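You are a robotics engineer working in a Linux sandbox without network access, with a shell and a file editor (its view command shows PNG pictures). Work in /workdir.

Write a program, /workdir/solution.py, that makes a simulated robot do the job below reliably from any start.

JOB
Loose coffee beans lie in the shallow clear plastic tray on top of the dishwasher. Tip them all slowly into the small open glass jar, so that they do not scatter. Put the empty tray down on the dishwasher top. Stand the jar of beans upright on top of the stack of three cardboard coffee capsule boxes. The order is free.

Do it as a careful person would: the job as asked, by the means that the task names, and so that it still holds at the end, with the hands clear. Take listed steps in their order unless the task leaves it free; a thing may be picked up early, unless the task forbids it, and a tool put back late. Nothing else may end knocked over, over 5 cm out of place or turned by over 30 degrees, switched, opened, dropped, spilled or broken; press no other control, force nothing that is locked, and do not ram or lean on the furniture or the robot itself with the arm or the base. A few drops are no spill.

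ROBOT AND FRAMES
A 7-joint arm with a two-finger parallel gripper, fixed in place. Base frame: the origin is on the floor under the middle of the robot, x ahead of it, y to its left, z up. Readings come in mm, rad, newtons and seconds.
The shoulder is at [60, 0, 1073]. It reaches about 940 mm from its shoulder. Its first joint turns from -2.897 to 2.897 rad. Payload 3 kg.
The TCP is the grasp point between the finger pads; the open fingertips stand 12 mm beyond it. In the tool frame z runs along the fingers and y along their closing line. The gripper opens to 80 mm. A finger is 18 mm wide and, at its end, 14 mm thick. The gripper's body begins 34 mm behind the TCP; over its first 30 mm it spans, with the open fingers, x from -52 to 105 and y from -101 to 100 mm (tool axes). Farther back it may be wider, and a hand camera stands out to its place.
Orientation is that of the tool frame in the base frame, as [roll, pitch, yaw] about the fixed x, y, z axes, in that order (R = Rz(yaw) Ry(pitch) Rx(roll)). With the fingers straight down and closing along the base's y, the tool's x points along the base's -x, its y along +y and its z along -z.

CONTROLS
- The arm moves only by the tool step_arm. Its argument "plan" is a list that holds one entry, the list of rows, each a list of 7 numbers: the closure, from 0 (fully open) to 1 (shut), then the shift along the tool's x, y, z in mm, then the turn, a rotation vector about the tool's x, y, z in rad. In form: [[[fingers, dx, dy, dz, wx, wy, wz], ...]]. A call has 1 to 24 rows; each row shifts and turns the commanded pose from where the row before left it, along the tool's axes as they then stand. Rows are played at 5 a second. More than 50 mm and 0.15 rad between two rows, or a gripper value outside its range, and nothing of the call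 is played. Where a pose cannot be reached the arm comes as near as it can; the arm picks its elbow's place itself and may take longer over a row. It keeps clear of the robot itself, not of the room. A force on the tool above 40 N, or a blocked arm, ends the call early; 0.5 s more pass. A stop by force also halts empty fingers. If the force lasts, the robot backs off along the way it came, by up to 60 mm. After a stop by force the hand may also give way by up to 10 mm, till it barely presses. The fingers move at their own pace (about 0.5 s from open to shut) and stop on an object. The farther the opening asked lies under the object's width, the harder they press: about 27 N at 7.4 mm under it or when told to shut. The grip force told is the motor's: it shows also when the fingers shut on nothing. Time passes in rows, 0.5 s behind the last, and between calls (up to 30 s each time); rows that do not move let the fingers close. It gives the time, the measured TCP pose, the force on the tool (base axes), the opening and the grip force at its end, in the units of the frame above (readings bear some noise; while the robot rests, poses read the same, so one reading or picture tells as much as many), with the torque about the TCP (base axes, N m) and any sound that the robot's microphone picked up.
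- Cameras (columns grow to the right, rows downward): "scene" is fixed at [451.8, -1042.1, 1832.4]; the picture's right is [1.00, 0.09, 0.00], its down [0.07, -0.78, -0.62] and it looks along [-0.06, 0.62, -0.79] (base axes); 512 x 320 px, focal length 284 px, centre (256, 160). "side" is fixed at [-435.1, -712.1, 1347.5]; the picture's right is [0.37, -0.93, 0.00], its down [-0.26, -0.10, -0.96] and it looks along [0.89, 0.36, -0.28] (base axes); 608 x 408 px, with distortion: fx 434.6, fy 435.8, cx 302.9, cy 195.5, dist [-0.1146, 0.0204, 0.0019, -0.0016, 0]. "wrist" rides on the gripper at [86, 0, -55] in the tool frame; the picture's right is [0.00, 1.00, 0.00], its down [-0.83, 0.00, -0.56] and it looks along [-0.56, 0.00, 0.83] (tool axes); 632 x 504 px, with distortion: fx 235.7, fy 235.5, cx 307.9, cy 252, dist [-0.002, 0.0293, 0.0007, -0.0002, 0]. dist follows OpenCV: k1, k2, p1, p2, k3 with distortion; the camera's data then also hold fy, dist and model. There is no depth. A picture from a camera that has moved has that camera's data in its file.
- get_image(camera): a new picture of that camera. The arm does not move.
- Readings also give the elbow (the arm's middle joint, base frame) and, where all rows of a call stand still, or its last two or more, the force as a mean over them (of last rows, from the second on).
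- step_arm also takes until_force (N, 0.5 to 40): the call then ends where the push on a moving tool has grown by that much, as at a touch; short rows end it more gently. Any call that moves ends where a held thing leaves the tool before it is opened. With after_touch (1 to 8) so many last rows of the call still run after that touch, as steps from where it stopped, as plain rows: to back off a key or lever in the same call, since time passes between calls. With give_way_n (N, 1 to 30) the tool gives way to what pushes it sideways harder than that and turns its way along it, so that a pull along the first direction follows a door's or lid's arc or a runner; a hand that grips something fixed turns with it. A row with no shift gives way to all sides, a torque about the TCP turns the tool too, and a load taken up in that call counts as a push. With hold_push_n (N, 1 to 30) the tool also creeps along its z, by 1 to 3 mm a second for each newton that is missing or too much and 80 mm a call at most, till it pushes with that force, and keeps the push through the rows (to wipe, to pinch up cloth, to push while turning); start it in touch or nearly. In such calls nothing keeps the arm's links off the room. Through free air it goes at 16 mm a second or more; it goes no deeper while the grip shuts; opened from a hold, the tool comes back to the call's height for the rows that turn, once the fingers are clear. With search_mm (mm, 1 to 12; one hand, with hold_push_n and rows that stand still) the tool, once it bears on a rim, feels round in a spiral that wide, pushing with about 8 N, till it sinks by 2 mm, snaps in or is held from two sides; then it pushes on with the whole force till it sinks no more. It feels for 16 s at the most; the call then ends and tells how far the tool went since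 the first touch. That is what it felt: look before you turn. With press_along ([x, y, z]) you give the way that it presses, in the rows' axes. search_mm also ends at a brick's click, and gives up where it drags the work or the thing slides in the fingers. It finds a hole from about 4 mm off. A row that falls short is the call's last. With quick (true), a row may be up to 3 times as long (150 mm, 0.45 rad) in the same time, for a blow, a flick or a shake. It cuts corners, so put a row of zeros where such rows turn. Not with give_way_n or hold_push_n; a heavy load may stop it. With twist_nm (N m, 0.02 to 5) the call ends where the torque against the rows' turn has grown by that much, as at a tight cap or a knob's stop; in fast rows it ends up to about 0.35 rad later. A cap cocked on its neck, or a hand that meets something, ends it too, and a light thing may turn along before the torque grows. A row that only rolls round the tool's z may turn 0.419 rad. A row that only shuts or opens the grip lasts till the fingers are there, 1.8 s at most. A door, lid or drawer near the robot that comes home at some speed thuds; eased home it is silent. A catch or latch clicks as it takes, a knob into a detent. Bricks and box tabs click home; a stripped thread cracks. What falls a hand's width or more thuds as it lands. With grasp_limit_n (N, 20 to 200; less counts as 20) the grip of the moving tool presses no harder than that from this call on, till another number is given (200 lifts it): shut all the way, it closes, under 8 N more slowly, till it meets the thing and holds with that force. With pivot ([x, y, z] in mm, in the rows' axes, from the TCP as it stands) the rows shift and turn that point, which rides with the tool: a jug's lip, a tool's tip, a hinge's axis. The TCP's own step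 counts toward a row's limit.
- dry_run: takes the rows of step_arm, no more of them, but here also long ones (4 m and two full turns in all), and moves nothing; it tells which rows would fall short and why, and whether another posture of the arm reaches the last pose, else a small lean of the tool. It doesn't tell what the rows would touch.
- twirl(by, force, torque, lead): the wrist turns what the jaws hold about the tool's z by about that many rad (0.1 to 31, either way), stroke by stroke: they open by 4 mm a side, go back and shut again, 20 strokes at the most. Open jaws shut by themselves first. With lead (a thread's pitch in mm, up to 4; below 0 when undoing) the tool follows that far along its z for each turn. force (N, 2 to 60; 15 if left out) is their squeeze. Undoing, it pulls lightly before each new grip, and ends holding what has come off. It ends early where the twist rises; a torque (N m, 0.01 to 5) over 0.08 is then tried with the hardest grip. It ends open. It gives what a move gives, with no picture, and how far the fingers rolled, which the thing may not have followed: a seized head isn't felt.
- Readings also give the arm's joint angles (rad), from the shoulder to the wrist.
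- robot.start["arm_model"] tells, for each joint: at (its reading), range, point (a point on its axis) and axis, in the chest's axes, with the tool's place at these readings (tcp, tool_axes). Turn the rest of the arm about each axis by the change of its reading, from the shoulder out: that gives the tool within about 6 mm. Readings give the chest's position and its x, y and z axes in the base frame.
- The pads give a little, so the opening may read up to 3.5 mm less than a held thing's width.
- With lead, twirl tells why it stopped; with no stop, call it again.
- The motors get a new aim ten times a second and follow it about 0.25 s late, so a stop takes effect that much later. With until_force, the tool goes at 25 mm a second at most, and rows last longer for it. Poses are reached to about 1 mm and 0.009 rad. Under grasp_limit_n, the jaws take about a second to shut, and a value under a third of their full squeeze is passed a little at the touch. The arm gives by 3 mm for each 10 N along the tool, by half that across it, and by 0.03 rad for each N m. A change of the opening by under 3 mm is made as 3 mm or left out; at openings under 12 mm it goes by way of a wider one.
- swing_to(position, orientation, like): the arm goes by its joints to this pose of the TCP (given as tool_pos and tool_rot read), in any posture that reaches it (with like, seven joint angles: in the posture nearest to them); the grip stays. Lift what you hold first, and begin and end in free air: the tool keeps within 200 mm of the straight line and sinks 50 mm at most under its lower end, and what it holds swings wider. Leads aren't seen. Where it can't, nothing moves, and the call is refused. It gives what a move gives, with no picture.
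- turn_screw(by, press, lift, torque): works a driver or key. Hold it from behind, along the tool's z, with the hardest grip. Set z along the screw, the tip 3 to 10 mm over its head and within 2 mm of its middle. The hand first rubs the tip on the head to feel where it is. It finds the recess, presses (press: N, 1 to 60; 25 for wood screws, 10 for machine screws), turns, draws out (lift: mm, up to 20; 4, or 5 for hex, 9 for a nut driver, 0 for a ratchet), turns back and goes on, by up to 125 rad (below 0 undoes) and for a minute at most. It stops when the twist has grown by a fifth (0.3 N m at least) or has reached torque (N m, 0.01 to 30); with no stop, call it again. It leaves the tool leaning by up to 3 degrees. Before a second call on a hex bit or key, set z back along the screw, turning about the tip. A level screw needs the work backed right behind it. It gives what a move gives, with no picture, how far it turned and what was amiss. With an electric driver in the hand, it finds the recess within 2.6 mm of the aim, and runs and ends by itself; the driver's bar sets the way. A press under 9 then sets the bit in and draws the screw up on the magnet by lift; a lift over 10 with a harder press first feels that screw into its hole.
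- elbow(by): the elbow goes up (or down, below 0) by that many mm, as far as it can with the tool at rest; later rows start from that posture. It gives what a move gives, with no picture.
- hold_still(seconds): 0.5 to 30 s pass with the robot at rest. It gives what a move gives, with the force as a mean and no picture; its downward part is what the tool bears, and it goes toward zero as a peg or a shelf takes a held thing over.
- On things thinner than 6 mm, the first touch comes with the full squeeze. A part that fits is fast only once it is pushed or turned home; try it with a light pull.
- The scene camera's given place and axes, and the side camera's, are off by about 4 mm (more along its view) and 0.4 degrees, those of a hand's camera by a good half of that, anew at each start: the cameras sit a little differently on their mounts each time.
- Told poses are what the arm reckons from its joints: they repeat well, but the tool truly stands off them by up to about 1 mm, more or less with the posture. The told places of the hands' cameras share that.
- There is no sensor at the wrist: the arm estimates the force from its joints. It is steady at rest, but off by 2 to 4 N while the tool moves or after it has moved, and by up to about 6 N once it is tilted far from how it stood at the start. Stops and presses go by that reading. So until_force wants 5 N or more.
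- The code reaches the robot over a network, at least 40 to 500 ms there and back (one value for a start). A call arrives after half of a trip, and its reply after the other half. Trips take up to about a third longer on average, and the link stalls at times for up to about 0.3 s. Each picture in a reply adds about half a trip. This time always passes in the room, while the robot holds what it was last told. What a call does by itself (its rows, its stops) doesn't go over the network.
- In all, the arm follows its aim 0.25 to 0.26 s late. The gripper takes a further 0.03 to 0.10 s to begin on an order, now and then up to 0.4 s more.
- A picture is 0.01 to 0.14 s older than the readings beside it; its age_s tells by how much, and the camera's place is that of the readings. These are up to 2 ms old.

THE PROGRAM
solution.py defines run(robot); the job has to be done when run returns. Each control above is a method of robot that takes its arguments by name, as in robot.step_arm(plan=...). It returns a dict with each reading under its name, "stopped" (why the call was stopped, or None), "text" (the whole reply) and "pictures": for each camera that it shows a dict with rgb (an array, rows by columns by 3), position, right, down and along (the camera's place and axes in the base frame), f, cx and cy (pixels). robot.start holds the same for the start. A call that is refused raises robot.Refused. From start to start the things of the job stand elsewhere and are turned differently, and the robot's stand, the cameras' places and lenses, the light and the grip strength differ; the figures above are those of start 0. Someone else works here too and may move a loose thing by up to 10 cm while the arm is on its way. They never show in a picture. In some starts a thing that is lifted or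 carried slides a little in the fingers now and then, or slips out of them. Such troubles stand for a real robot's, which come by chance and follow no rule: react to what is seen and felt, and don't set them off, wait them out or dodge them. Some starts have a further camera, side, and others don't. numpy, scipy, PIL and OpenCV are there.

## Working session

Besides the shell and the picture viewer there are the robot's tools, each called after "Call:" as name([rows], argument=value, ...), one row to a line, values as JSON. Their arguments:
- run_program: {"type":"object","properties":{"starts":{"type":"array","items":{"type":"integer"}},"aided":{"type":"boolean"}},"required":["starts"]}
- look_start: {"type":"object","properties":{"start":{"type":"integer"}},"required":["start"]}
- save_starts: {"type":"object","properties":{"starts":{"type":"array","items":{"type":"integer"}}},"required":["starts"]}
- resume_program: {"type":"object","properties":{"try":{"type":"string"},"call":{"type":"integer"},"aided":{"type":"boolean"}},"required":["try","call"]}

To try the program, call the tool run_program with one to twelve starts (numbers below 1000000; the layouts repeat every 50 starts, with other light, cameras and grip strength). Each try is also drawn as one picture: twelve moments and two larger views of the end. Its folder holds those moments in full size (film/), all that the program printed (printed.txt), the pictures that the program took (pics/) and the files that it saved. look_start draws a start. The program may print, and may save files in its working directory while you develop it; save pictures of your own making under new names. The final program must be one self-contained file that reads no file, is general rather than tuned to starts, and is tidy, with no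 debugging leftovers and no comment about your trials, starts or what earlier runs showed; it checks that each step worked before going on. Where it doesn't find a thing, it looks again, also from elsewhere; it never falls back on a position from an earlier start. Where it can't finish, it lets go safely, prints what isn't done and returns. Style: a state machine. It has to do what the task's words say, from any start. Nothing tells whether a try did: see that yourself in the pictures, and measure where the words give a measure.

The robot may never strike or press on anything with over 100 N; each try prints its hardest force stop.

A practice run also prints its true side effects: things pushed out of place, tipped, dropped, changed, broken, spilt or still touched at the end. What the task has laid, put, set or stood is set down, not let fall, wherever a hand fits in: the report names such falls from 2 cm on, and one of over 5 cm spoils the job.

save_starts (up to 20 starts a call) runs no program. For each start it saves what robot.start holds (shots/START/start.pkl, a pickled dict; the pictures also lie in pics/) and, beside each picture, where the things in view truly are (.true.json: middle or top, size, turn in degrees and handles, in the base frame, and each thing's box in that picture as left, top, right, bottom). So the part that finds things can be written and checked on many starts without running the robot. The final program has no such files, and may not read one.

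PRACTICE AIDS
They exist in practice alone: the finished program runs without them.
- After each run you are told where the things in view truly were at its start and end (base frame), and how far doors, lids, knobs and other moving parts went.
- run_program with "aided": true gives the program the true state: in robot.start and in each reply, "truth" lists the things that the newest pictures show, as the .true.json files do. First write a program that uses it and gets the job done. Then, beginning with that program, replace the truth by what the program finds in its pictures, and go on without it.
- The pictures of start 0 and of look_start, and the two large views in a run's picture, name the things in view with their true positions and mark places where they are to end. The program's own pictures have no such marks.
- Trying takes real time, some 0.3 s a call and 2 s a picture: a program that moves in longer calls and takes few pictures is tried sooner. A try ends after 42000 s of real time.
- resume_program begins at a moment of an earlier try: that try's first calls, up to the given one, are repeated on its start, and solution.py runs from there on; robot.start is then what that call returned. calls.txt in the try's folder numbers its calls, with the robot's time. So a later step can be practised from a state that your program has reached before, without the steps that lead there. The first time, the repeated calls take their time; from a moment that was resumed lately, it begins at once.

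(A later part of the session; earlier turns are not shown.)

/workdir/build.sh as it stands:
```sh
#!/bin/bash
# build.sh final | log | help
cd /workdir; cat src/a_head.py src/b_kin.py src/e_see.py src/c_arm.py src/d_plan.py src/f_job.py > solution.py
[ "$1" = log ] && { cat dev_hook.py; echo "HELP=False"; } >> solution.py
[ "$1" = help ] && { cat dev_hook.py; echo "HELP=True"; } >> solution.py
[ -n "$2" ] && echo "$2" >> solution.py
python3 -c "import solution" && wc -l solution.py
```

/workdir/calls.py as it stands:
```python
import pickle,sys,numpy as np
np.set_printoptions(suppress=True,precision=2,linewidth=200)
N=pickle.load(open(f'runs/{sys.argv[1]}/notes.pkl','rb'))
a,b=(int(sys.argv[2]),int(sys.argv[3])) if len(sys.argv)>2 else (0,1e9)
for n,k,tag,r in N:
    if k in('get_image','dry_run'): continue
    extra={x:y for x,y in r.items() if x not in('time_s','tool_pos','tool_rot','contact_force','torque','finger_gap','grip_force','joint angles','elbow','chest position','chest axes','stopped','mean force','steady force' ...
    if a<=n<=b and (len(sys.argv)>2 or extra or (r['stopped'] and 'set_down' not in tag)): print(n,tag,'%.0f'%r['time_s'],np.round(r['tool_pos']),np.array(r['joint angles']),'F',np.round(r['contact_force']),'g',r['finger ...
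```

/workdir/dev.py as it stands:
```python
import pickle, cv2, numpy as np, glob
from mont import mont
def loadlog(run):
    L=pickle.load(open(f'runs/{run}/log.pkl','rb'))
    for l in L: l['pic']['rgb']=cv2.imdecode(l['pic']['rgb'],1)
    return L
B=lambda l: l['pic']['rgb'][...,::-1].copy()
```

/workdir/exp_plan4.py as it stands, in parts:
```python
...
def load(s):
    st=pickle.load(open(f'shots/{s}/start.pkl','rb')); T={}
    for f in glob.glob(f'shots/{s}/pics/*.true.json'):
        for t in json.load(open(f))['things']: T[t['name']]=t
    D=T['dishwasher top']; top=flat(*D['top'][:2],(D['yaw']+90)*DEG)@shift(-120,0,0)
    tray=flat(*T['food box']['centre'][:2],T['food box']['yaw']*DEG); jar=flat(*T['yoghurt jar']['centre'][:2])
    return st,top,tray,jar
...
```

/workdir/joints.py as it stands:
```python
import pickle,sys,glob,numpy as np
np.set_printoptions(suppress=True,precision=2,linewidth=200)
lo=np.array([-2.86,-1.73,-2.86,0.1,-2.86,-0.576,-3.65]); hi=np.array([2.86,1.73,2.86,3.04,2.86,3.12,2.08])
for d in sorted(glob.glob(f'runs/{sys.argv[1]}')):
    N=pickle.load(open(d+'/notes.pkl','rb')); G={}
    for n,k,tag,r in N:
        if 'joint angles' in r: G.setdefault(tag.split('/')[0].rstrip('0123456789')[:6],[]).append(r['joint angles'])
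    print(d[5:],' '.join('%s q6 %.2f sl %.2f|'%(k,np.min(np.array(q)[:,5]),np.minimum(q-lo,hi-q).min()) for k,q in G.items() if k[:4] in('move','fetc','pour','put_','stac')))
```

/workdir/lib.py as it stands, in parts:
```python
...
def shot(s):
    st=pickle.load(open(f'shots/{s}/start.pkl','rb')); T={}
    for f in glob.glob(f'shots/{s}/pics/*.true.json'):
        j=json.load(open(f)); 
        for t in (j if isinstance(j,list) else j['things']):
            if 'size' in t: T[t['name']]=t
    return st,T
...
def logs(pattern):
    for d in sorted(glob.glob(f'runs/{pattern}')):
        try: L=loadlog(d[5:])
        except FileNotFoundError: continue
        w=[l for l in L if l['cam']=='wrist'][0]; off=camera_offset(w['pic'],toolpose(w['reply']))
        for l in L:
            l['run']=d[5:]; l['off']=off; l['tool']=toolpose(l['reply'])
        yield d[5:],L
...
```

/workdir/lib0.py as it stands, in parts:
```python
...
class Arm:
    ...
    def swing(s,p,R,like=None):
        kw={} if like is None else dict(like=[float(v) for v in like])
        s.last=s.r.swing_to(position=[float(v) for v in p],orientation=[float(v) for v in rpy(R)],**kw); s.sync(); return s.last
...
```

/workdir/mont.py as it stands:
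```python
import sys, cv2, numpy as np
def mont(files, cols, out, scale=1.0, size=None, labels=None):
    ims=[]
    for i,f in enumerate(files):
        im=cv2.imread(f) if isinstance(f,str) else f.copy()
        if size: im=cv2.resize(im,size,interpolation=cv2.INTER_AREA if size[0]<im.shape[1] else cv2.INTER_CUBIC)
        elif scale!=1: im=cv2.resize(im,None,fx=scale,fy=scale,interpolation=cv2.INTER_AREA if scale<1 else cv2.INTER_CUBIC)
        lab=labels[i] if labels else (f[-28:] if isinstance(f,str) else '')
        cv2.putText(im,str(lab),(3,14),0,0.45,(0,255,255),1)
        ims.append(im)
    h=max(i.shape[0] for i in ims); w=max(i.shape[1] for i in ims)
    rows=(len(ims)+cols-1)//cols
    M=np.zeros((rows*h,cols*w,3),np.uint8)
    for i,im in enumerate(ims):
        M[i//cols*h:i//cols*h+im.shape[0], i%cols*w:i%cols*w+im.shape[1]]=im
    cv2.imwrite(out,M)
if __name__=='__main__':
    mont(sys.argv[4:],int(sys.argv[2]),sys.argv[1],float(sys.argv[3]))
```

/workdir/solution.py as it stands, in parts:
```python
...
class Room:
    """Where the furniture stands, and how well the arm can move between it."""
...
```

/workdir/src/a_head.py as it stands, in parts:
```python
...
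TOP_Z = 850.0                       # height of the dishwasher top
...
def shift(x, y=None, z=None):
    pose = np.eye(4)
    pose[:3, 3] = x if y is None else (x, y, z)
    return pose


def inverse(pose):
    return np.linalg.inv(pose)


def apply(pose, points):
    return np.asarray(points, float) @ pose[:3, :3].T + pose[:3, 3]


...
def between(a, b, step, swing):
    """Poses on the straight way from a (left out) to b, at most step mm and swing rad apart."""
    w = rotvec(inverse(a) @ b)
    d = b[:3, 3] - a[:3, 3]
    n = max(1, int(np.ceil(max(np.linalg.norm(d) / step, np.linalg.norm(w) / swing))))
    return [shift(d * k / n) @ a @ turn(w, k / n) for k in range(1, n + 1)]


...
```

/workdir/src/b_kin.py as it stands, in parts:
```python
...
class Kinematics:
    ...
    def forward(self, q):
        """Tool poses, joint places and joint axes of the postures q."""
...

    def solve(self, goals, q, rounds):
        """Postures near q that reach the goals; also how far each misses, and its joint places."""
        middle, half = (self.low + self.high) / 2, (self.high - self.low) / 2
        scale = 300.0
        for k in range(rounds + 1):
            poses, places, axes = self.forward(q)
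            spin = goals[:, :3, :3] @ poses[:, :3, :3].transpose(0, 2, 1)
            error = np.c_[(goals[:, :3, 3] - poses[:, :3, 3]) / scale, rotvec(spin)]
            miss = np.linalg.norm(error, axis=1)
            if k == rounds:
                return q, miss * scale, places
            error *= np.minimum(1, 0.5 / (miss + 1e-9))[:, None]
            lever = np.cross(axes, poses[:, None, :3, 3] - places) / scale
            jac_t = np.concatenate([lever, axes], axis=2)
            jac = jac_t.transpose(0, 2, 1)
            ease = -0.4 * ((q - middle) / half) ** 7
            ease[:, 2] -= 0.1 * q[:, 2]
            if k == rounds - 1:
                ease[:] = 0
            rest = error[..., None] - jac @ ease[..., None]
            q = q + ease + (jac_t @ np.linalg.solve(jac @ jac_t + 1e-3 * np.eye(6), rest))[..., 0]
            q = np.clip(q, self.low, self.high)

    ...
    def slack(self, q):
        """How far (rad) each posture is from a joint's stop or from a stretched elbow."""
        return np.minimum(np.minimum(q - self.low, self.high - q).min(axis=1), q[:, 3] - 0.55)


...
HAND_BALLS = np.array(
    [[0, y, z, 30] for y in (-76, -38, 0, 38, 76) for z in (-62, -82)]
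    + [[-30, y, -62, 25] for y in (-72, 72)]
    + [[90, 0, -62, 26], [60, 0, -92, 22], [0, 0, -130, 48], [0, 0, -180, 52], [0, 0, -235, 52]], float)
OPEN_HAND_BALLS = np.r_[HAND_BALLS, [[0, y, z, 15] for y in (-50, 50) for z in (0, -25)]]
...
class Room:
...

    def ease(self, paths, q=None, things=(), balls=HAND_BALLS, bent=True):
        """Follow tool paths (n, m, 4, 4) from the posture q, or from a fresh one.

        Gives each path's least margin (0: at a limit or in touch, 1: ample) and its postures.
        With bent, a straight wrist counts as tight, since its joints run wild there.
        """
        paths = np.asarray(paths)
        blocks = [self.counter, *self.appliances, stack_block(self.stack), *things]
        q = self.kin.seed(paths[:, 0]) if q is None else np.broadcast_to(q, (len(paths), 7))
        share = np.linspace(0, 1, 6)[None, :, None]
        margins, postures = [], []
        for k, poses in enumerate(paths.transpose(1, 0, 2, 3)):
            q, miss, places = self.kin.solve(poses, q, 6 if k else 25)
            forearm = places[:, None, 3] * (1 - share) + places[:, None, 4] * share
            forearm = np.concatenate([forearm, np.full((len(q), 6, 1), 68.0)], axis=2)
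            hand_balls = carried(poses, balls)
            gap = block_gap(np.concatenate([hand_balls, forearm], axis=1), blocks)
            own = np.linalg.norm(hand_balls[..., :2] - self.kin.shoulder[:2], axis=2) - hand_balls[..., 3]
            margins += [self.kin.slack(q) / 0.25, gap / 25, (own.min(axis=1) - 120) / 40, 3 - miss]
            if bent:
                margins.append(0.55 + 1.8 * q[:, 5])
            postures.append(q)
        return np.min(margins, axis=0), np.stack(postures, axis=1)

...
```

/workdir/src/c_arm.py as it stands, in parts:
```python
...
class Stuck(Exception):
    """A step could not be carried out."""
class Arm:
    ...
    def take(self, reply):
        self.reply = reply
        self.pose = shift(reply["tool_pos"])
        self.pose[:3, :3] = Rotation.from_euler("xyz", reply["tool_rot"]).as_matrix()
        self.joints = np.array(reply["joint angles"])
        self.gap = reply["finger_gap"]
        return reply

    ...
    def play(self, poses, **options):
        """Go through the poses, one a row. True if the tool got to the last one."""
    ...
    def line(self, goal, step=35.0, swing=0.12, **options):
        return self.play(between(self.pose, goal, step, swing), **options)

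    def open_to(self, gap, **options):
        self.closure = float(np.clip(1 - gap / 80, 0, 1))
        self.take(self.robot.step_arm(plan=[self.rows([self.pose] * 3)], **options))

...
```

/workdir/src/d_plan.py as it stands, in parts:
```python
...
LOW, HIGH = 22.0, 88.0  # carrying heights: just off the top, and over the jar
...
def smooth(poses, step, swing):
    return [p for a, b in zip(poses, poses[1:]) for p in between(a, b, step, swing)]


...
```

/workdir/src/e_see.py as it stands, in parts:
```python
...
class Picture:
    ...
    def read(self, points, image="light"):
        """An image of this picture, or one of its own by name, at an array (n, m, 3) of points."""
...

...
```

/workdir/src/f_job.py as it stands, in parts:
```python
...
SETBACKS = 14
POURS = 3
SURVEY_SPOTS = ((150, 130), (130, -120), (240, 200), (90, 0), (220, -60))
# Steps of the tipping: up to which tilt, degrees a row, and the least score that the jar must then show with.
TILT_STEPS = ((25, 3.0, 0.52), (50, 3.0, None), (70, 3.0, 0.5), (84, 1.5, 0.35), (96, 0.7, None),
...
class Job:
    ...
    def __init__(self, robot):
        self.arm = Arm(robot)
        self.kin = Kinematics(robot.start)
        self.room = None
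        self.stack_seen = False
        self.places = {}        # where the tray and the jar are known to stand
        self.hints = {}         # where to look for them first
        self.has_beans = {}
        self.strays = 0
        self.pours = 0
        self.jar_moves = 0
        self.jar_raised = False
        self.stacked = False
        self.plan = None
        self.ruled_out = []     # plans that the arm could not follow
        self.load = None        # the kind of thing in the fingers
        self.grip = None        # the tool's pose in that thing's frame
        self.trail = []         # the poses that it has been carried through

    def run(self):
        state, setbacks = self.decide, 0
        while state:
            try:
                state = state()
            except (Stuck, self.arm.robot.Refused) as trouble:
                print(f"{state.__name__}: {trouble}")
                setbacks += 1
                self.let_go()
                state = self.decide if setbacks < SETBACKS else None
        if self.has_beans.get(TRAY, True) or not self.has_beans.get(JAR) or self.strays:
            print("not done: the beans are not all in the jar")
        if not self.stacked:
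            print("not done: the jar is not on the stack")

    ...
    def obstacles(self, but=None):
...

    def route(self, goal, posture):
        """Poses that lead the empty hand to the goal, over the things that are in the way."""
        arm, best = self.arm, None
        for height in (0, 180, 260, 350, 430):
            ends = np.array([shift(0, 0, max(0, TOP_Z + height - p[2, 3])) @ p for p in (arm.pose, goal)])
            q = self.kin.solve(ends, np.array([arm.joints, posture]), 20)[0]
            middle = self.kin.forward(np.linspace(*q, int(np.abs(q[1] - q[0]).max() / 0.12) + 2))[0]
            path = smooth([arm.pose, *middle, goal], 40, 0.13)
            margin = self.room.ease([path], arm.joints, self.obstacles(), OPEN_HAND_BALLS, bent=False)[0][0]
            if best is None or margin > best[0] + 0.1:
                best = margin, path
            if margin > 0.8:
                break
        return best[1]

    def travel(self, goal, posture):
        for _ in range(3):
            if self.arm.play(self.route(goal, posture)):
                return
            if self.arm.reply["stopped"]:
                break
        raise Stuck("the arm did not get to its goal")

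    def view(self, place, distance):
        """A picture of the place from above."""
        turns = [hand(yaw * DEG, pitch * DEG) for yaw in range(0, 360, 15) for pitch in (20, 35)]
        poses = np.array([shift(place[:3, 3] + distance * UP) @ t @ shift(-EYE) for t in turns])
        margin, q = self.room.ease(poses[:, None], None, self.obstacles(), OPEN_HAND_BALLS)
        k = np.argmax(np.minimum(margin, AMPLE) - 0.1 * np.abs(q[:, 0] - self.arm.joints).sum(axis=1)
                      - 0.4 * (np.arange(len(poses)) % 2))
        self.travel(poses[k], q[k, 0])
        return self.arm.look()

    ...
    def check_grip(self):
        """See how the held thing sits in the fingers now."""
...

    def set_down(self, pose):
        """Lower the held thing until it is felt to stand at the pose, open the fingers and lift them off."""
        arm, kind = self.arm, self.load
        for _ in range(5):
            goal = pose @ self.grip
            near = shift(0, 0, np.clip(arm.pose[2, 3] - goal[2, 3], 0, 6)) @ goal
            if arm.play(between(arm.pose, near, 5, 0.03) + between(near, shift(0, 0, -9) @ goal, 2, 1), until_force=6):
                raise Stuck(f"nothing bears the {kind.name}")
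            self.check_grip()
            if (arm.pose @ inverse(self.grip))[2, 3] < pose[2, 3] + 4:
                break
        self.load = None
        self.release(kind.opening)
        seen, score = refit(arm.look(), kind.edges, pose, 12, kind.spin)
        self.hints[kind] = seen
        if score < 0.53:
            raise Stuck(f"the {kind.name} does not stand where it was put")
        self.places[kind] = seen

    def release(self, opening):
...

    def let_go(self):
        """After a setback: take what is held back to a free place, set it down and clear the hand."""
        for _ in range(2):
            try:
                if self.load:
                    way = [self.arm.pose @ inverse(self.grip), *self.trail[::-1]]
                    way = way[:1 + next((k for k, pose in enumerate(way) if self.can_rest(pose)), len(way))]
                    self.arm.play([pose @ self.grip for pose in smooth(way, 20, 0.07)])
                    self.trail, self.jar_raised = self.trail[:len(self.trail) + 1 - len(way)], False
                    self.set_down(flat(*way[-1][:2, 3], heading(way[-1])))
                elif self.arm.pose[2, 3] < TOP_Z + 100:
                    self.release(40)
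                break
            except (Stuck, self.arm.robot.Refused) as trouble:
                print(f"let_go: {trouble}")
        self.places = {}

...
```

View /workdir/runs/016_start0/film.png

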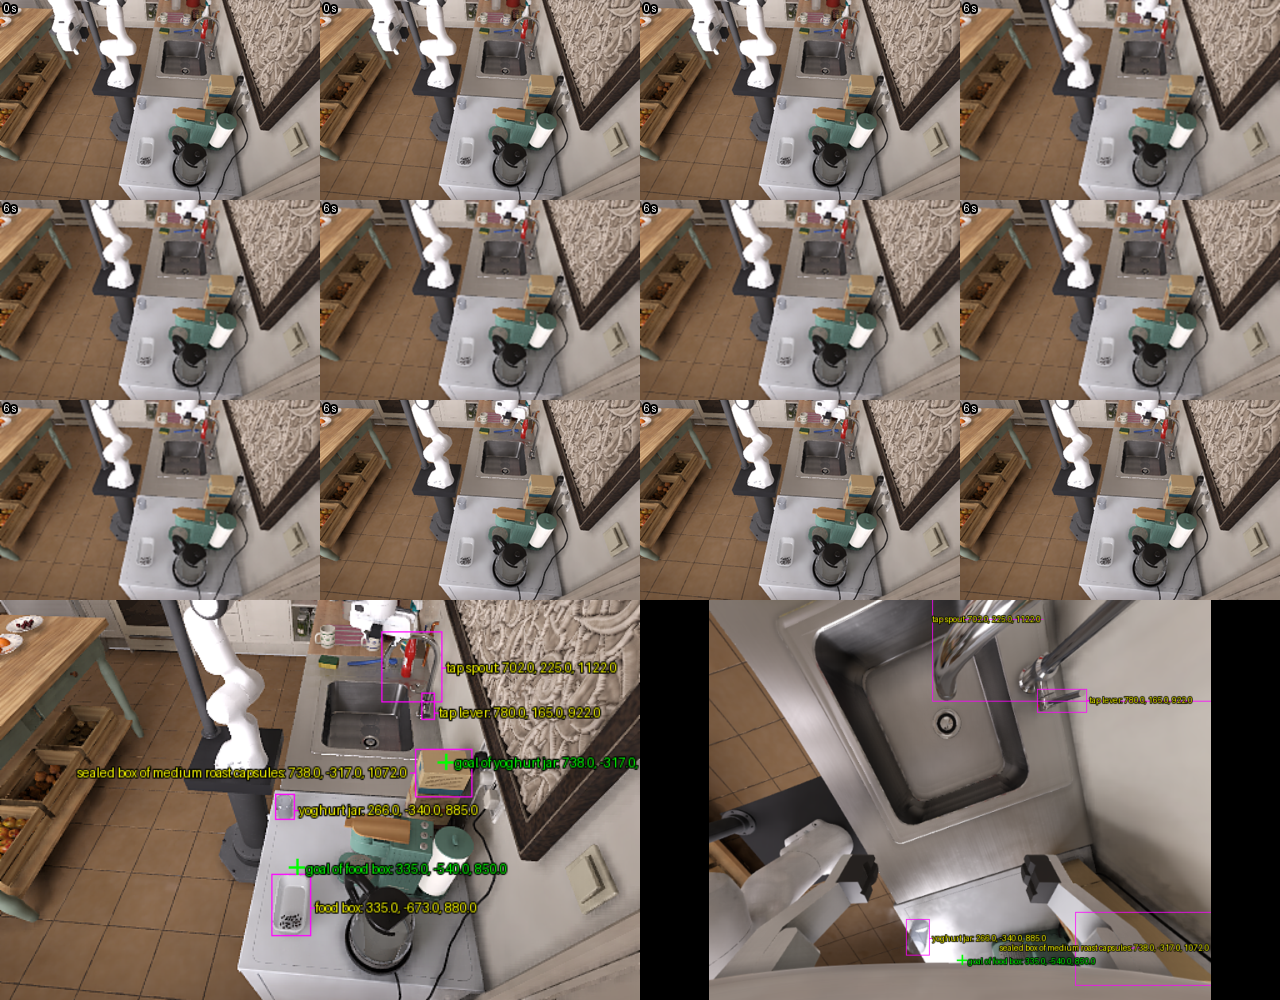

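```bash
cd /workdir && cat runs/014_start62/printed.txt | head; python3 - <<'E'
from lib import *
for run,L in logs('014_start62'):
    k=[i for i,l in enumerate(L) if 'fetch_tray' in l['name']]
    last=None
    for l in L[k[0]:k[-1]+16]:
        if l['cam']!='wrist': continue
        t=l['truth']['food box']; r=l['reply']
        g=None if l['grip'] is None else l['tool']@inverse(l['grip'])
        print(l['call'],l['name'][-30:],np.round(r['tool_pos']),'gap',r['finger_gap'],'gf',r['grip_force'],'F',np.round(r['contact_force']),'true',np.round(t['centre']),t['tilt'],'est',None if g is None else (np.round(apply(g,[0,0,30])),round(np.degrees(np.arccos(min(1,g[2,2]))))))
E
```

```text
fetch_tray: the tray slid in the fingers
let_go: nothing bears the tray
let_go: nothing bears the tray
 stop 47 survey/confirm/view/travel stopped in row 7: the held thing left the tool; the commande
survey: the arm did not get to its goal
let_go: nothing bears the tray
let_go: nothing bears the tray
survey: the tray is not found
let_go: nothing bears the tray
let_go: nothing bears the tray
36 fetch_tray/pick_up [ 304. -570.  964.] gap 39.7 gf 0.1 F [2. 1. 2.] true [ 338. -605.  880.] 0 est (array([ 308., -570.,  958.]), 31)
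38 fetch_tray/pick_up [ 307. -572.  964.] gap 39.7 gf 0.0 F [2. 1. 2.] true [ 338. -605.  880.] 0 est (array([ 311., -571.,  958.]), 31)
41 fetch_tray/pick_up [ 306. -571.  899.] gap 39.7 gf 0.1 F [1. 1. 1.] true [ 338. -605.  880.] 0 est (array([ 310., -571.,  893.]), 31)
44 ray/pick_up/advance/check_grip [ 306. -572.  921.] gap 7.3 gf 40.1 F [1. 0. 1.] true [ 336. -605.  888.] 6 est (array([ 339., -605.,  902.]), 0)
52 survey/confirm/view [ 278. -605. 1010.] gap 0.0 gf 31.2 F [1. 1. 1.] true [-721. -359.   30.] 0 est (array([ 294., -642.,  964.]), 12)
54 survey/confirm/view [ 381. -329. 1010.] gap 0.0 gf 30.9 F [-1. -3.  2.] true [-721. -359.   30.] 0 est (array([ 422., -333.,  964.]), 12)
56 survey/view [ 369. -404. 1139.] gap 0.0 gf 30.9 F [ 0. -2.  2.] true [-721. -359.   30.] 0 est (array([ 406., -419., 1094.]), 12)
58 survey/view [ 335. -625. 1138.] gap 0.0 gf 31.3 F [ 1. -1.  3.] true [-721. -359.   30.] 0 est (array([ 360., -656., 1092.]), 12)
60 survey/confirm/view [ 274. -755. 1009.] gap 0.0 gf 31.1 F [ 2. -1.  4.] true [-721. -359.   30.] 0 est (array([ 291., -792.,  964.]), 12)
62 survey/confirm/view [ 446. -743.  996.] gap 0.0 gf 30.9 F [0. 1. 2.] true [-721. -359.   30.] 0 est (array([ 463., -786.,  956.]), 9)
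64 survey/confirm/view [ 412. -746.  996.] gap 0.0 gf 31.1 F [1. 1. 2.] true [-721. -359.   30.] 0 est (array([ 430., -789.,  957.]), 9)
66 survey/view [ 460. -331. 1137.] gap 0.0 gf 30.9 F [-0. -3.  1.] true [-721. -359.   30.] 0 est (array([ 498., -346., 1092.]), 13)
68 survey/view [ 294. -506. 1138.] gap 0.0 gf 31.1 F [-1. -1.  4.] true [-721. -359.   30.] 0 est (array([ 319., -538., 1092.]), 12)
70 survey/confirm/view [ 253. -383. 1009.] gap 0.0 gf 30.9 F [-1. -3.  4.] true [-721. -359.   30.] 0 est (array([ 293., -377.,  964.]), 12)
72 survey/confirm/view [ 308. -377. 1008.] gap 0.0 gf 30.8 F [ 0. -1.  0.] true [-721. -359.   30.] 0 est (array([ 348., -371.,  962.]), 12)
74 survey/confirm/view [ 251. -324. 1009.] gap 0.0 gf 31.1 F [-0.  0.  2.] true [-721. -359.   30.] 0 est (array([ 291., -318.,  964.]), 12)
76 survey/confirm/view [ 294. -327. 1008.] gap 0.0 gf 30.8 F [-1. -0.  1.] true [-721. -359.   30.] 0 est (array([ 334., -331.,  963.]), 12)
78 survey/view [ 423. -565. 1140.] gap 0.0 gf 30.5 F [-1.  0.  2.] true [-721. -359.   30.] 0 est (array([ 449., -597., 1095.]), 12)
80 survey/confirm/view [ 240. -767. 1008.] gap 0.0 gf 31.0 F [-0.  0.  1.] true [-721. -359.   30.] 0 est (array([ 246., -807.,  963.]), 12)
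```

```bash
cd /workdir && python3 calls.py 014_start62 40 49 | cut -c1-330; ls runs/014_start62/pics | sed -n 1,200p | tr '\n' ' ' | cut -c1-600; python3 - <<'E'
from lib import *
for run,L in logs('014_start62'):
    ims=[]
    for l in L:
        if l['cam']=='wrist' and l['call'] in (41,44):
            ims.append(cv2.resize(l['pic']['rgb'][150:504,100:530,::-1],None,fx=1.5,fy=1.5)); print(l['call'],l['truth']['food box'])
    cv2.imwrite('v/a.png',np.hstack(ims))
E
```

```text
40 fetch_tray/pick_up 78 [ 306. -571.  899.] [-0.68  0.51 -0.63  1.99  1.12  0.91  0.87] F [1. 1. 1.] g 39.7  
42 fetch_tray/pick_up 80 [ 306. -571.  899.] [-0.68  0.51 -0.63  1.99  1.12  0.91  0.87] F [1. 1. 1.] g 7.6  
43 fetch_tray/pick_up/advance 81 [ 306. -572.  921.] [-0.66  0.46 -0.65  1.99  1.08  0.93  0.9 ] F [1. 0. 1.] g 7.3  
45 let_go/set_down 84 [ 306. -572.  909.] [-0.67  0.49 -0.64  1.99  1.1   0.91  0.88] F [-1. -2.  4.] g 6.9  
46 let_go/set_down 86 [ 306. -571.  909.] [-0.67  0.48 -0.64  1.99  1.1   0.91  0.88] F [0. 1. 6.] g 6.9  
47 survey/confirm/view/travel 89 [ 277. -605. 1007.] [-0.56  0.44 -0.84  1.83  0.78  1.07  1.39] F [ 0. -2.  3.] g 0.0 stopped in row 7: the held thing left th 
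48 let_go 90 [ 307. -569.  939.] [-0.62  0.43 -0.69  2.    1.05  0.93  0.94] F [-0.  0.  2.] g 0.0  {'heard': 'thud'}
49 let_go/set_down 94 [ 307. -570.  908.] [-0.66  0.49 -0.66  1.99  1.11  0.93  0.87] F [0. 1. 3.] g 0.0  
000_scene.json 000_scene.png 000_side.json 000_side.png 000_wrist.json 000_wrist.png 001_wrist.json 001_wrist.png 002_scene.json 002_scene.png 003_side.json 003_side.png 006_wrist.json 006_wrist.png 008_wrist.json 008_wrist.png 011_wrist.json 011_wrist.png 013_wrist.json 013_wrist.png 016_wrist.json 016_wrist.png 019_wrist.json 019_wrist.png 021_wrist.json 021_wrist.png 025_wrist.json 025_wrist.png 028_wrist.json 028_wrist.png 031_wrist.json 031_wrist.png 033_wrist.json 033_wrist.png 036_wrist.json 036_wrist.png 039_wrist.json 039_wrist.png 045_wrist.json 045_wrist.png 047_wrist.json 047_wrist
41 {'name': 'food box', 'centre': [338.0, -605.0, 880.0], 'size': [162.0, 90.0, 61.0], 'yaw': -168.0, 'tilt': 0, 'foot_top_z': [850.0, 911.0]}
44 {'name': 'food box', 'centre': [336.0, -605.0, 888.0], 'size': [162.0, 90.0, 61.0], 'yaw': -168.0, 'tilt': 6, 'foot_top_z': [852.0, 924.0]}
```

View /workdir/v/a.png

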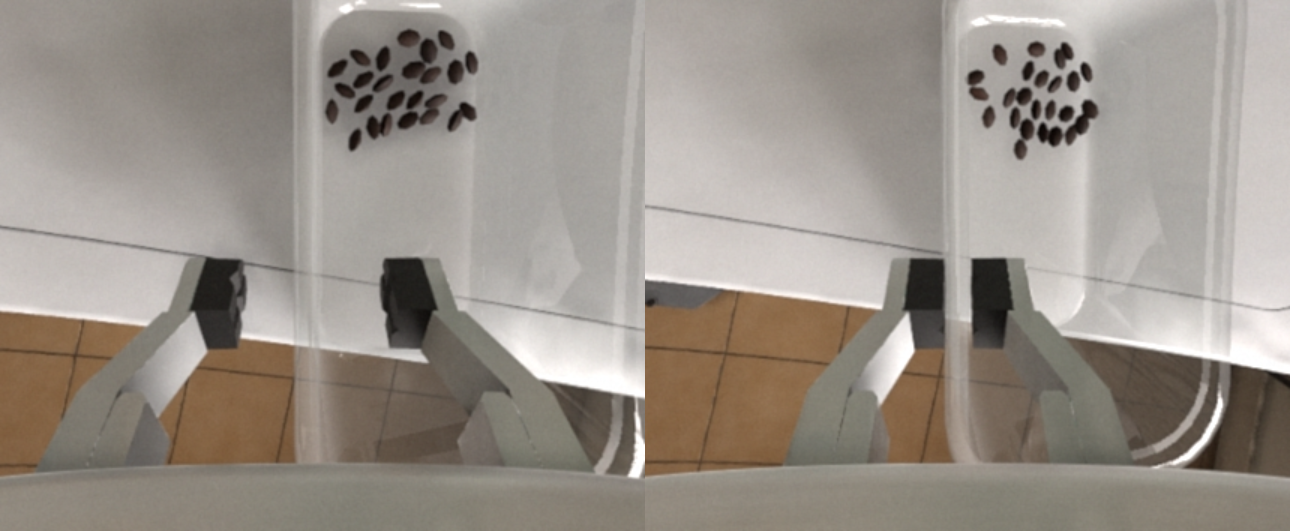

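```bash
cd /workdir && python3 - <<'E'
import re
def sub(f,a,b):
    s=open(f).read(); assert s.count(a)==1,(f,a,s.count(a)); open(f,'w').write(s.replace(a,b))
f='src/b_kin.py'
sub(f,'''    def solve(self, goals, q, rounds):
        """Postures near q that reach the goals; also how far each misses, and its joint places."""''',
'''    def solve(self, goals, q, rounds, relax=True):
        """Postures near q that reach the goals; also how far each misses, and its joint places.

        With relax, the elbow moves upright and the joints away from their stops.
        """''')
sub(f,"            if k == rounds - 1:\n","            if k == rounds - 1 or not relax:\n")
sub(f,"balls=HAND_BALLS, bent=True):","balls=HAND_BALLS, joints=True):")
sub(f,"With bent, a straight wrist counts as tight, since its joints run wild there.","With joints, their stops count too, and so does a straight wrist, where they run wild.")
sub(f,"margins += [self.kin.slack(q) / 0.25, gap / 25, (own.min(axis=1) - 120) / 40, 3 - miss]\n            if bent:\n                margins.append(0.55 + 1.8 * q[:, 5])",
      "margins += [gap / 25, (own.min(axis=1) - 120) / 40, 3 - miss]\n            if joints:\n                margins += [self.kin.slack(q) / 0.25, 0.55 + 1.8 * q[:, 5]]")
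f='src/c_arm.py'
sub(f,'''    def open_to(self''','''    def swing(self, pose, posture):
        """Go to the pose by the joints, ending in about that posture. True if the tool got there."""
        angles = Rotation.from_matrix(pose[:3, :3]).as_euler("xyz")
        self.take(self.robot.swing_to(position=pose[:3, 3].tolist(), orientation=angles.tolist(), like=posture.tolist()))
        return not self.reply["stopped"]

    def open_to(self''')
f='src/f_job.py'
s=open(f).read()
a=s.index("    def route(self"); b=s.index("    def view(self")
s=s[:a]+'''    def route(self, goal, posture):
        """Poses and postures that lead the empty hand toward the goal, over the things that are in the way."""
        arm, best = self.arm, None
        for height in (0, 180, 260, 350, 430):
            first, last = (shift(0, 0, max(0, TOP_Z + height - p[2, 3])) @ p for p in (arm.pose, goal))
            a = self.kin.solve(first[None], arm.joints[None], 20, relax=False)[0][0]
            b = self.kin.solve(last[None], posture[None], 20)[0][0]
            postures = np.linspace(a, b, int(np.abs(b - a).max() / 0.12) + 2)
            poses = self.kin.forward(postures)[0]
            path = smooth([arm.pose, *poses, goal], 40, 0.13)
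            margin = self.room.ease([path], arm.joints, self.obstacles(), OPEN_HAND_BALLS, joints=False)[0][0]
            if best is None or margin > best[0] + 0.1:
                best = margin, poses, postures
            if margin > 0.8:
                break
        return best[1:]

    def travel(self, goal, posture):
        """Bring the empty hand to the goal. If the arm falls short or ends up twisted, go again by its joints."""
        arm = self.arm
        arrived = arm.play(smooth([arm.pose, *self.route(goal, posture)[0], goal], 40, 0.13))
        if not arm.reply["stopped"] and (not arrived or np.abs(arm.joints - posture).max() > TWIST):
            poses, postures = self.route(goal, posture)
            stages = list(zip(poses, postures))[:0:-4][::-1]
            arm.line(poses[0])
            arrived = not arm.reply["stopped"] and all(arm.swing(*stage) for stage in stages) and arm.line(goal)
        if not arrived:
            raise Stuck("the arm did not get to its goal")

'''+s[b:]
a=s.index("    def set_down(self"); b=s.index("        self.load = None\n        self.release(kind.opening)")
s=s[:a]+'''    def set_down(self, pose):
        """Lower the held thing until it stands at the pose, open the fingers and lift them off."""
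        arm, kind = self.arm, self.load
        on_stack = pose[2, 3] > TOP_Z + HIGH
        for _ in range(5):
            goal = pose @ self.grip
            near = shift(0, 0, np.clip(arm.pose[2, 3] - goal[2, 3], 0, 6)) @ goal
            below = shift(0, 0, -9 if on_stack else -5) @ goal
            untouched = arm.play(between(arm.pose, near, 5, 0.03) + between(near, below, 2, 1), until_force=6)
            if untouched and on_stack:
                raise Stuck(f"nothing bears the {kind.name}")
            self.check_grip()
            height = (arm.pose @ inverse(self.grip))[2, 3] - pose[2, 3]
            if height < 4:
                break
        if height > 12:
            raise Stuck(f"the {kind.name} does not come down")
'''+s[b:]
s=s.replace("state = self.decide if setbacks < SETBACKS else None","state = self.decide if setbacks < SETBACKS and not self.load else None")
s=s.replace("POURS = 3\n","POURS = 3\nTWIST = 0.45    # how far a joint may stand off its planned angle\n")
s=s.replace("        for _ in range(2):\n            try:\n                if self.load:","        for _ in range(3):\n            try:\n                if self.load:")
open(f,'w').write(s)
E
./build.sh log "SETBACKS=8"
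```

```text
1359 solution.py
```

Call:
run_program(starts=[62,67,63,13], aided=true)

```text
start 62: the program ran to its end; ended at 215 s after 117 calls; force stops 0; side effects: none; picture: runs/017_start62/film.png
truly, at the start (base frame, mm): food box middle [338.0, -605.0, 880.0], turned -168.0 degrees; yoghurt jar middle [431.0, -344.0, 885.0], turned -10.0 degrees; dishwasher top top [385.0, -490.0, 850.0], turned -90.0 degrees; sealed box of medium roast capsules middle [788.0, -267.0, 1072.0], turned -90.0 degrees
truly, at the end (base frame, mm): food box middle [369.0, -522.0, 880.0], turned -89.0 degrees; yoghurt jar middle [776.0, -267.0, 1152.0], turned -9.0 degrees; dishwasher top top [385.0, -490.0, 850.0], turned -90.0 degrees; sealed box of medium roast capsules middle [790.0, -268.0, 1072.0], turned -90.0 degrees; capsule lid middle [600.0, -492.0, 1099.0], turned to -0.0 degrees (shut 0.0, open 85.0); coffee machine power button middle [715.0, -476.0, 1098.0], slid to -0.0 (shut 0.0, open 3.0); coffee machine plug middle [895.0, -249.0, 1121.0], turned -90.0 degrees; dishwasher plug middle [895.0, -324.0, 1121.0], turned -90.0 degrees; coffee machine espresso button middle [711.0, -506.0, 1098.0], slid to -0.0 (shut 0.0, open 3.0); sealed box of mild roast capsules middle [789.0, -269.0, 983.0], turned -89.0 degrees; kettle plug middle [895.0, -398.0, 1121.0], turned -90.0 degrees; coffee machine lungo button middle [707.0, -537.0, 1098.0], slid to -0.0 (shut 0.0, open 3.0); water tank lid middle [784.0, -516.0, 1093.0], turned -90.0 degrees; coffee machine middle [669.0, -501.0, 973.0], turned -97.0 degrees; sealed box of dark roast capsules middle [788.0, -267.0, 894.0], turned -89.0 degrees
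truly, parts that move: capsule lid turns from 0 (shut) to 85 (open) degrees: -0 at the start, -0 to -0 on the way, -0 at the end; coffee machine espresso button slides from 0 (shut) to 3 (open) mm: -0 at the start, -0 to -0 on the way, -0 at the end; coffee machine power button slides from 0 (shut) to 3 (open) mm: -0 at the start, -0 to -0 on the way, -0 at the end; coffee machine lungo button slides from 0 (shut) to 3 (open) mm: -0 at the start, -0 to -0 on the way, -0 at the end; kettle lid turns from 0 (shut) to 82 (open) degrees: -0 at the start, -0 to -0 on the way, -0 at the end; kettle switch turns from 0 (shut) to 14 (open) degrees: 0 at the start, 0 to 0 on the way, 0 at the end; dishwasher programme dial turns from 0 (shut) to 120 (open) degrees: 0 at the start, 0 to 0 on the way, 0 at the end; dishwasher door turns from 0 (shut) to 88 (open) degrees: 0 at the start, 0 to 0 on the way, 0 at the end
 ? 56 pour25 True 0.75 4.3

start 67: the program ran to its end; ended at 226 s after 120 calls; force stops 0; side effects: none; picture: runs/017_start67/film.png
truly, at the start (base frame, mm): food box middle [333.0, -679.0, 880.0], turned -94.0 degrees; yoghurt jar middle [360.0, -441.0, 885.0], turned 0.0 degrees; dishwasher top top [335.0, -490.0, 850.0], turned -90.0 degrees; sealed box of medium roast capsules middle [738.0, -267.0, 1072.0], turned -90.0 degrees; capsule lid middle [550.0, -492.0, 1099.0], turned to -0.0 degrees (shut 0.0, open 85.0)
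truly, at the end (base frame, mm): food box middle [322.0, -663.0, 880.0], turned -120.0 degrees; yoghurt jar middle [728.0, -269.0, 1152.0], turned 36.0 degrees; dishwasher top top [335.0, -490.0, 850.0], turned -90.0 degrees; sealed box of medium roast capsules middle [738.0, -267.0, 1072.0], turned -90.0 degrees; coffee machine plug middle [845.0, -249.0, 1121.0], turned -90.0 degrees; dishwasher plug middle [845.0, -324.0, 1121.0], turned -90.0 degrees; coffee machine power button middle [665.0, -475.0, 1098.0], slid to -0.0 (shut 0.0, open 3.0); kettle plug middle [845.0, -398.0, 1121.0], turned -90.0 degrees; sealed box of mild roast capsules middle [738.0, -269.0, 983.0], turned -89.0 degrees; capsule lid middle [550.0, -492.0, 1099.0], turned to -0.0 degrees (shut 0.0, open 85.0); coffee machine espresso button middle [661.0, -506.0, 1098.0], slid to -0.0 (shut 0.0, open 3.0); coffee machine lungo button middle [657.0, -537.0, 1098.0], slid to -0.0 (shut 0.0, open 3.0); water tank lid middle [734.0, -515.0, 1093.0], turned -90.0 degrees; sealed box of dark roast capsules middle [738.0, -267.0, 894.0], turned -89.0 degrees; dishwasher cord middle [839.0, -332.0, 944.0]; coffee machine cord middle [794.0, -315.0, 913.0]
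truly, parts that move: capsule lid turns from 0 (shut) to 85 (open) degrees: -0 at the start, -0 to -0 on the way, -0 at the end; kettle lid turns from 0 (shut) to 82 (open) degrees: -0 at the start, -0 to -0 on the way, -0 at the end; kettle switch turns from 0 (shut) to 14 (open) degrees: 0 at the start, 0 to 0 on the way, 0 at the end; coffee machine power button slides from 0 (shut) to 3 (open) mm: -0 at the start, -0 to -0 on the way, -0 at the end; dishwasher start button slides from 0 (shut) to 3 (open) mm: -0 at the start, -0 to -0 on the way, -0 at the end; dishwasher programme dial turns from 0 (shut) to 120 (open) degrees: 0 at the start, 0 to 0 on the way, 0 at the end; dishwasher power button slides from 0 (shut) to 3 (open) mm: -0 at the start, -0 to -0 on the way, -0 at the end; dishwasher door turns from 0 (shut) to 88 (open) degrees: 0 at the start, 0 to 0 on the way, 0 at the end
 ? 53 pour25 True 0.77 4.4

start 63: the program ran to its end; ended at 213 s after 122 calls; force stops 0; side effects: none; picture: runs/017_start63/film.png
truly, at the start (base frame, mm): food box middle [217.0, -491.0, 880.0], turned 111.0 degrees; yoghurt jar middle [211.0, -262.0, 885.0], turned -27.0 degrees; dishwasher top top [285.0, -490.0, 850.0], turned -90.0 degrees; sealed box of medium roast capsules middle [688.0, -267.0, 1072.0], turned -90.0 degrees; capsule lid middle [500.0, -492.0, 1099.0], turned to -0.0 degrees (shut 0.0, open 85.0)
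truly, at the end (base frame, mm): food box middle [271.0, -593.0, 880.0], turned 91.0 degrees; yoghurt jar middle [676.0, -269.0, 1152.0], turned -28.0 degrees; dishwasher top top [285.0, -490.0, 850.0], turned -90.0 degrees; sealed box of medium roast capsules middle [688.0, -267.0, 1072.0], turned -90.0 degrees; coffee machine plug middle [795.0, -249.0, 1121.0], turned -90.0 degrees; dishwasher plug middle [795.0, -324.0, 1121.0], turned -90.0 degrees; kettle plug middle [795.0, -398.0, 1121.0], turned -90.0 degrees; coffee machine power button middle [615.0, -475.0, 1098.0], slid to -0.0 (shut 0.0, open 3.0); sealed box of mild roast capsules middle [688.0, -269.0, 983.0], turned -89.0 degrees; coffee machine espresso button middle [611.0, -506.0, 1098.0], slid to -0.0 (shut 0.0, open 3.0); capsule lid middle [500.0, -492.0, 1099.0], turned to -0.0 degrees (shut 0.0, open 85.0); water tank lid middle [684.0, -515.0, 1093.0], turned -90.0 degrees; coffee machine lungo button middle [607.0, -537.0, 1098.0], slid to -0.0 (shut 0.0, open 3.0); dishwasher cord middle [789.0, -332.0, 944.0]; sealed box of dark roast capsules middle [688.0, -267.0, 894.0], turned -89.0 degrees; coffee machine cord middle [744.0, -315.0, 913.0]
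truly, parts that move: capsule lid turns from 0 (shut) to 85 (open) degrees: -0 at the start, -0 to -0 on the way, -0 at the end; coffee machine power button slides from 0 (shut) to 3 (open) mm: -0 at the start, -0 to -0 on the way, -0 at the end; coffee machine espresso button slides from 0 (shut) to 3 (open) mm: -0 at the start, -0 to -0 on the way, -0 at the end; coffee machine lungo button slides from 0 (shut) to 3 (open) mm: -0 at the start, -0 to -0 on the way, -0 at the end; kettle lid turns from 0 (shut) to 82 (open) degrees: -0 at the start, -0 to -0 on the way, -0 at the end; kettle switch turns from 0 (shut) to 14 (open) degrees: 0 at the start, 0 to 0 on the way, 0 at the end; dishwasher start button slides from 0 (shut) to 3 (open) mm: -0 at the start, -0 to -0 on the way, -0 at the end; dishwasher programme dial turns from 0 (shut) to 120 (open) degrees: 0 at the start, 0 to 0 on the way, 0 at the end
move_jar: the jar is no longer where it was

start 13: the program ran to its end; ended at 173 s after 110 calls; force stops 0; side effects: none; picture: runs/017_start13/film.png
truly, at the start (base frame, mm): food box middle [217.0, -491.0, 880.0], turned 111.0 degrees; yoghurt jar middle [211.0, -262.0, 885.0], turned -27.0 degrees; dishwasher top top [285.0, -490.0, 850.0], turned -90.0 degrees; sealed box of medium roast capsules middle [688.0, -267.0, 1072.0], turned -90.0 degrees; capsule lid middle [500.0, -492.0, 1099.0], turned to -0.0 degrees (shut 0.0, open 85.0)
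truly, at the end (base frame, mm): food box middle [268.0, -593.0, 880.0], turned 90.0 degrees; yoghurt jar middle [676.0, -266.0, 1152.0], turned -11.0 degrees; dishwasher top top [285.0, -490.0, 850.0], turned -90.0 degrees; sealed box of medium roast capsules middle [688.0, -267.0, 1072.0], turned -90.0 degrees; coffee machine plug middle [795.0, -249.0, 1121.0], turned -90.0 degrees; dishwasher plug middle [795.0, -324.0, 1121.0], turned -90.0 degrees; kettle plug middle [795.0, -398.0, 1121.0], turned -90.0 degrees; coffee machine power button middle [615.0, -475.0, 1098.0], slid to -0.0 (shut 0.0, open 3.0); sealed box of mild roast capsules middle [688.0, -269.0, 983.0], turned -89.0 degrees; coffee machine espresso button middle [611.0, -506.0, 1098.0], slid to -0.0 (shut 0.0, open 3.0); capsule lid middle [500.0, -492.0, 1099.0], turned to -0.0 degrees (shut 0.0, open 85.0); water tank lid middle [684.0, -515.0, 1093.0], turned -90.0 degrees; coffee machine lungo button middle [607.0, -537.0, 1098.0], slid to -0.0 (shut 0.0, open 3.0); sealed box of dark roast capsules middle [688.0, -267.0, 894.0], turned -89.0 degrees; dishwasher cord middle [789.0, -332.0, 944.0]; coffee machine cord middle [744.0, -315.0, 913.0]
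truly, parts that move: capsule lid turns from 0 (shut) to 85 (open) degrees: -0 at the start, -0 to -0 on the way, -0 at the end; coffee machine espresso button slides from 0 (shut) to 3 (open) mm: -0 at the start, -0 to -0 on the way, -0 at the end; coffee machine power button slides from 0 (shut) to 3 (open) mm: -0 at the start, -0 to -0 on the way, -0 at the end; coffee machine lungo button slides from 0 (shut) to 3 (open) mm: -0 at the start, -0 to -0 on the way, -0 at the end; kettle lid turns from 0 (shut) to 82 (open) degrees: -0 at the start, -0 to -0 on the way, -0 at the end; kettle switch turns from 0 (shut) to 14 (open) degrees: 0 at the start, 0 to 0 on the way, 0 at the end; dishwasher programme dial turns from 0 (shut) to 120 (open) degrees: 0 at the start, 0 to 0 on the way, 0 at the end; dishwasher power button slides from 0 (shut) to 3 (open) mm: -0 at the start, -0 to -0 on the way, -0 at the end
```

```bash
cd /workdir && python3 - <<'E'
import pickle,numpy as np,glob
np.set_printoptions(suppress=True,precision=2,linewidth=200)
for d in sorted(glob.glob('runs/017*')):
    N=pickle.load(open(d+'/notes.pkl','rb'))
    q=np.array([r['joint angles'] for n,k,t,r in N if 'joint angles' in r])
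    print(d[9:],'max|q3| %.2f'%np.abs(q[:,2]).max())
    prev=None
    for n,k,tag,r in N:
        if k=='swing_to': print('   ',n,tag[:24],np.round(prev['tool_pos']),np.array(prev['joint angles']),'->',np.round(r['tool_pos']),np.array(r['joint angles']),'%.1fs'%(r['time_s']-prev['time_s']))
        if 'joint angles' in r: prev=r
E
python3 joints.py '017*'; sed -n 38,47p runs/014_start62/calls.txt
```

```text
start13 max|q3| 0.28
start62 max|q3| 0.52
    6 find_room/view/travel [ 444. -460. 1269.] [-0.33  0.25 -0.52  1.29 -0.22  1.71 -1.39] -> [ 444. -461. 1266.] [-0.42  0.24 -0.41  1.29 -0.24  1.71 -1.37] 1.1s
    7 find_room/view/travel [ 444. -461. 1266.] [-0.42  0.24 -0.41  1.29 -0.24  1.71 -1.37] -> [ 443. -460. 1269.] [-0.74  0.22 -0.02  1.28 -0.33  1.73 -1.32] 1.5s
start63 max|q3| 0.28
start67 max|q3| 0.43
    90 find_stack/view/travel [ 598. -217. 1296.] [-0.78 -0.1   0.43  1.69 -0.19  1.28 -2.4 ] -> [ 597. -218. 1296.] [-0.3  -0.09 -0.01  1.68 -0.24  1.29 -2.37] 1.9s
017_start13 move_j q6 0.98 sl 0.29| fetch_ q6 1.35 sl 1.06| pour q6 1.14 sl 0.17| put_tr q6 1.34 sl 0.92| stack_ q6 0.49 sl 0.34|
017_start62 move_j q6 0.53 sl 0.46| fetch_ q6 0.76 sl 0.73| pour q6 1.15 sl 0.25| put_tr q6 1.23 sl 0.86| stack_ q6 0.08 sl 0.27|
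017_start63 move_j q6 0.70 sl 0.30| fetch_ q6 1.35 sl 1.07| pour q6 1.13 sl 0.15| put_tr q6 1.34 sl 0.92| stack_ q6 0.50 sl 0.35|
017_start67 move_j q6 0.57 sl 0.62| fetch_ q6 0.10 sl 0.50| pour q6 1.05 sl 0.32| put_tr q6 0.27 sl 0.50| stack_ q6 0.57 sl 0.40|
38 73.6 s get_image
39 74.2 s dry_run
40 77.5 s step_arm
41 77.8 s get_image
42 79.6 s step_arm
43 80.9 s step_arm
44 81.1 s get_image
45 84.1 s step_arm
46 86.2 s step_arm
47 88.7 s step_arm
```

```bash
cd /workdir && cat > mkresume.py <<'E'
"""mkresume.py RUN CALL 'python to run with job': solution.py that restores the job's state from a logged try."""
import sys,subprocess
from lib import *
run,call,code=sys.argv[1],int(sys.argv[2]),sys.argv[3]
(_,L),=logs(run); l=[x for x in L if x['call']<=call][-1]
st,_=shot(int(run.split('start')[1])%50)
A=lambda m:'None' if m is None else 'np.array(%r)'%np.round(m,6).tolist()
subprocess.run(['./build.sh','log','SETBACKS=8'])
open('solution.py','a').write(f'''
_Job=Job
class Job(_Job):
    def __init__(s,robot):
        global camera_offset
        camera_offset=lambda *a:{A(l['off'])}
        robot.start={{**{ {k:st[k] for k in ('arm_model','chest position','chest axes')} !r},**robot.r.start}}
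        robot.start['pictures']={{c:None for c in {sorted({x['cam'] for x in L})!r}}}
        _Job.__init__(s,robot); s.arm.closure={1.0 if l['load'] else 0.0}
        s.room=Room(s.kin,{A(l['top'])}); s.load={(l['load'] or 'None').upper() if l['load'] else None}; s.grip={A(l['grip'])}
        s.places={{{', '.join(k.upper()+':'+A(v) for k,v in l['places'].items())}}}; s.hints=dict(s.places); s.plan=dict(grip={A(l['plangrip'])})
        job=s
        {code}
''')
E
python3 mkresume.py 014_start62 44 's.trail=[s.arm.pose@inverse(s.grip)]; s.hints[TRAY]=flat(*s.trail[0][:2,3],heading(s.trail[0])); s.check_grip(); s.let_go()' && python3 -c "import solution" && tail -12 solution.py | cut -c1-150
```

```text
1359 solution.py
_Job=Job
class Job(_Job):
    def __init__(s,robot):
        global camera_offset
        camera_offset=lambda *a:np.array([1.6, -0.7, 0.0])
        robot.start={**{'arm_model': {'at': [-0.24295, -0.68539, -0.13491, 2.08113, -0.08779, 1.74149, -0.36373], 'range': [[-2.86234, 2.86234], [-1.7
        robot.start['pictures']={c:None for c in ['scene', 'side', 'wrist']}
        _Job.__init__(s,robot); s.arm.closure=1.0
        s.room=Room(s.kin,np.array([[0.999975, -0.00709, 0.0, 263.58468], [0.00709, 0.999975, 0.0, -490.461137], [0.0, 0.0, 1.0, 850.0], [0.0, 0.0, 0.
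        s.places={JAR:np.array([[-0.258819, 0.965926, 0.0, 411.95076], [-0.965926, -0.258819, 0.0, -275.280528], [0.0, 0.0, 1.0, 850.0], [0.0, 0.0, 0.
        job=s
        s.trail=[s.arm.pose@inverse(s.grip)]; s.hints[TRAY]=flat(*s.trail[0][:2,3],heading(s.trail[0])); s.check_grip(); s.let_go()
```

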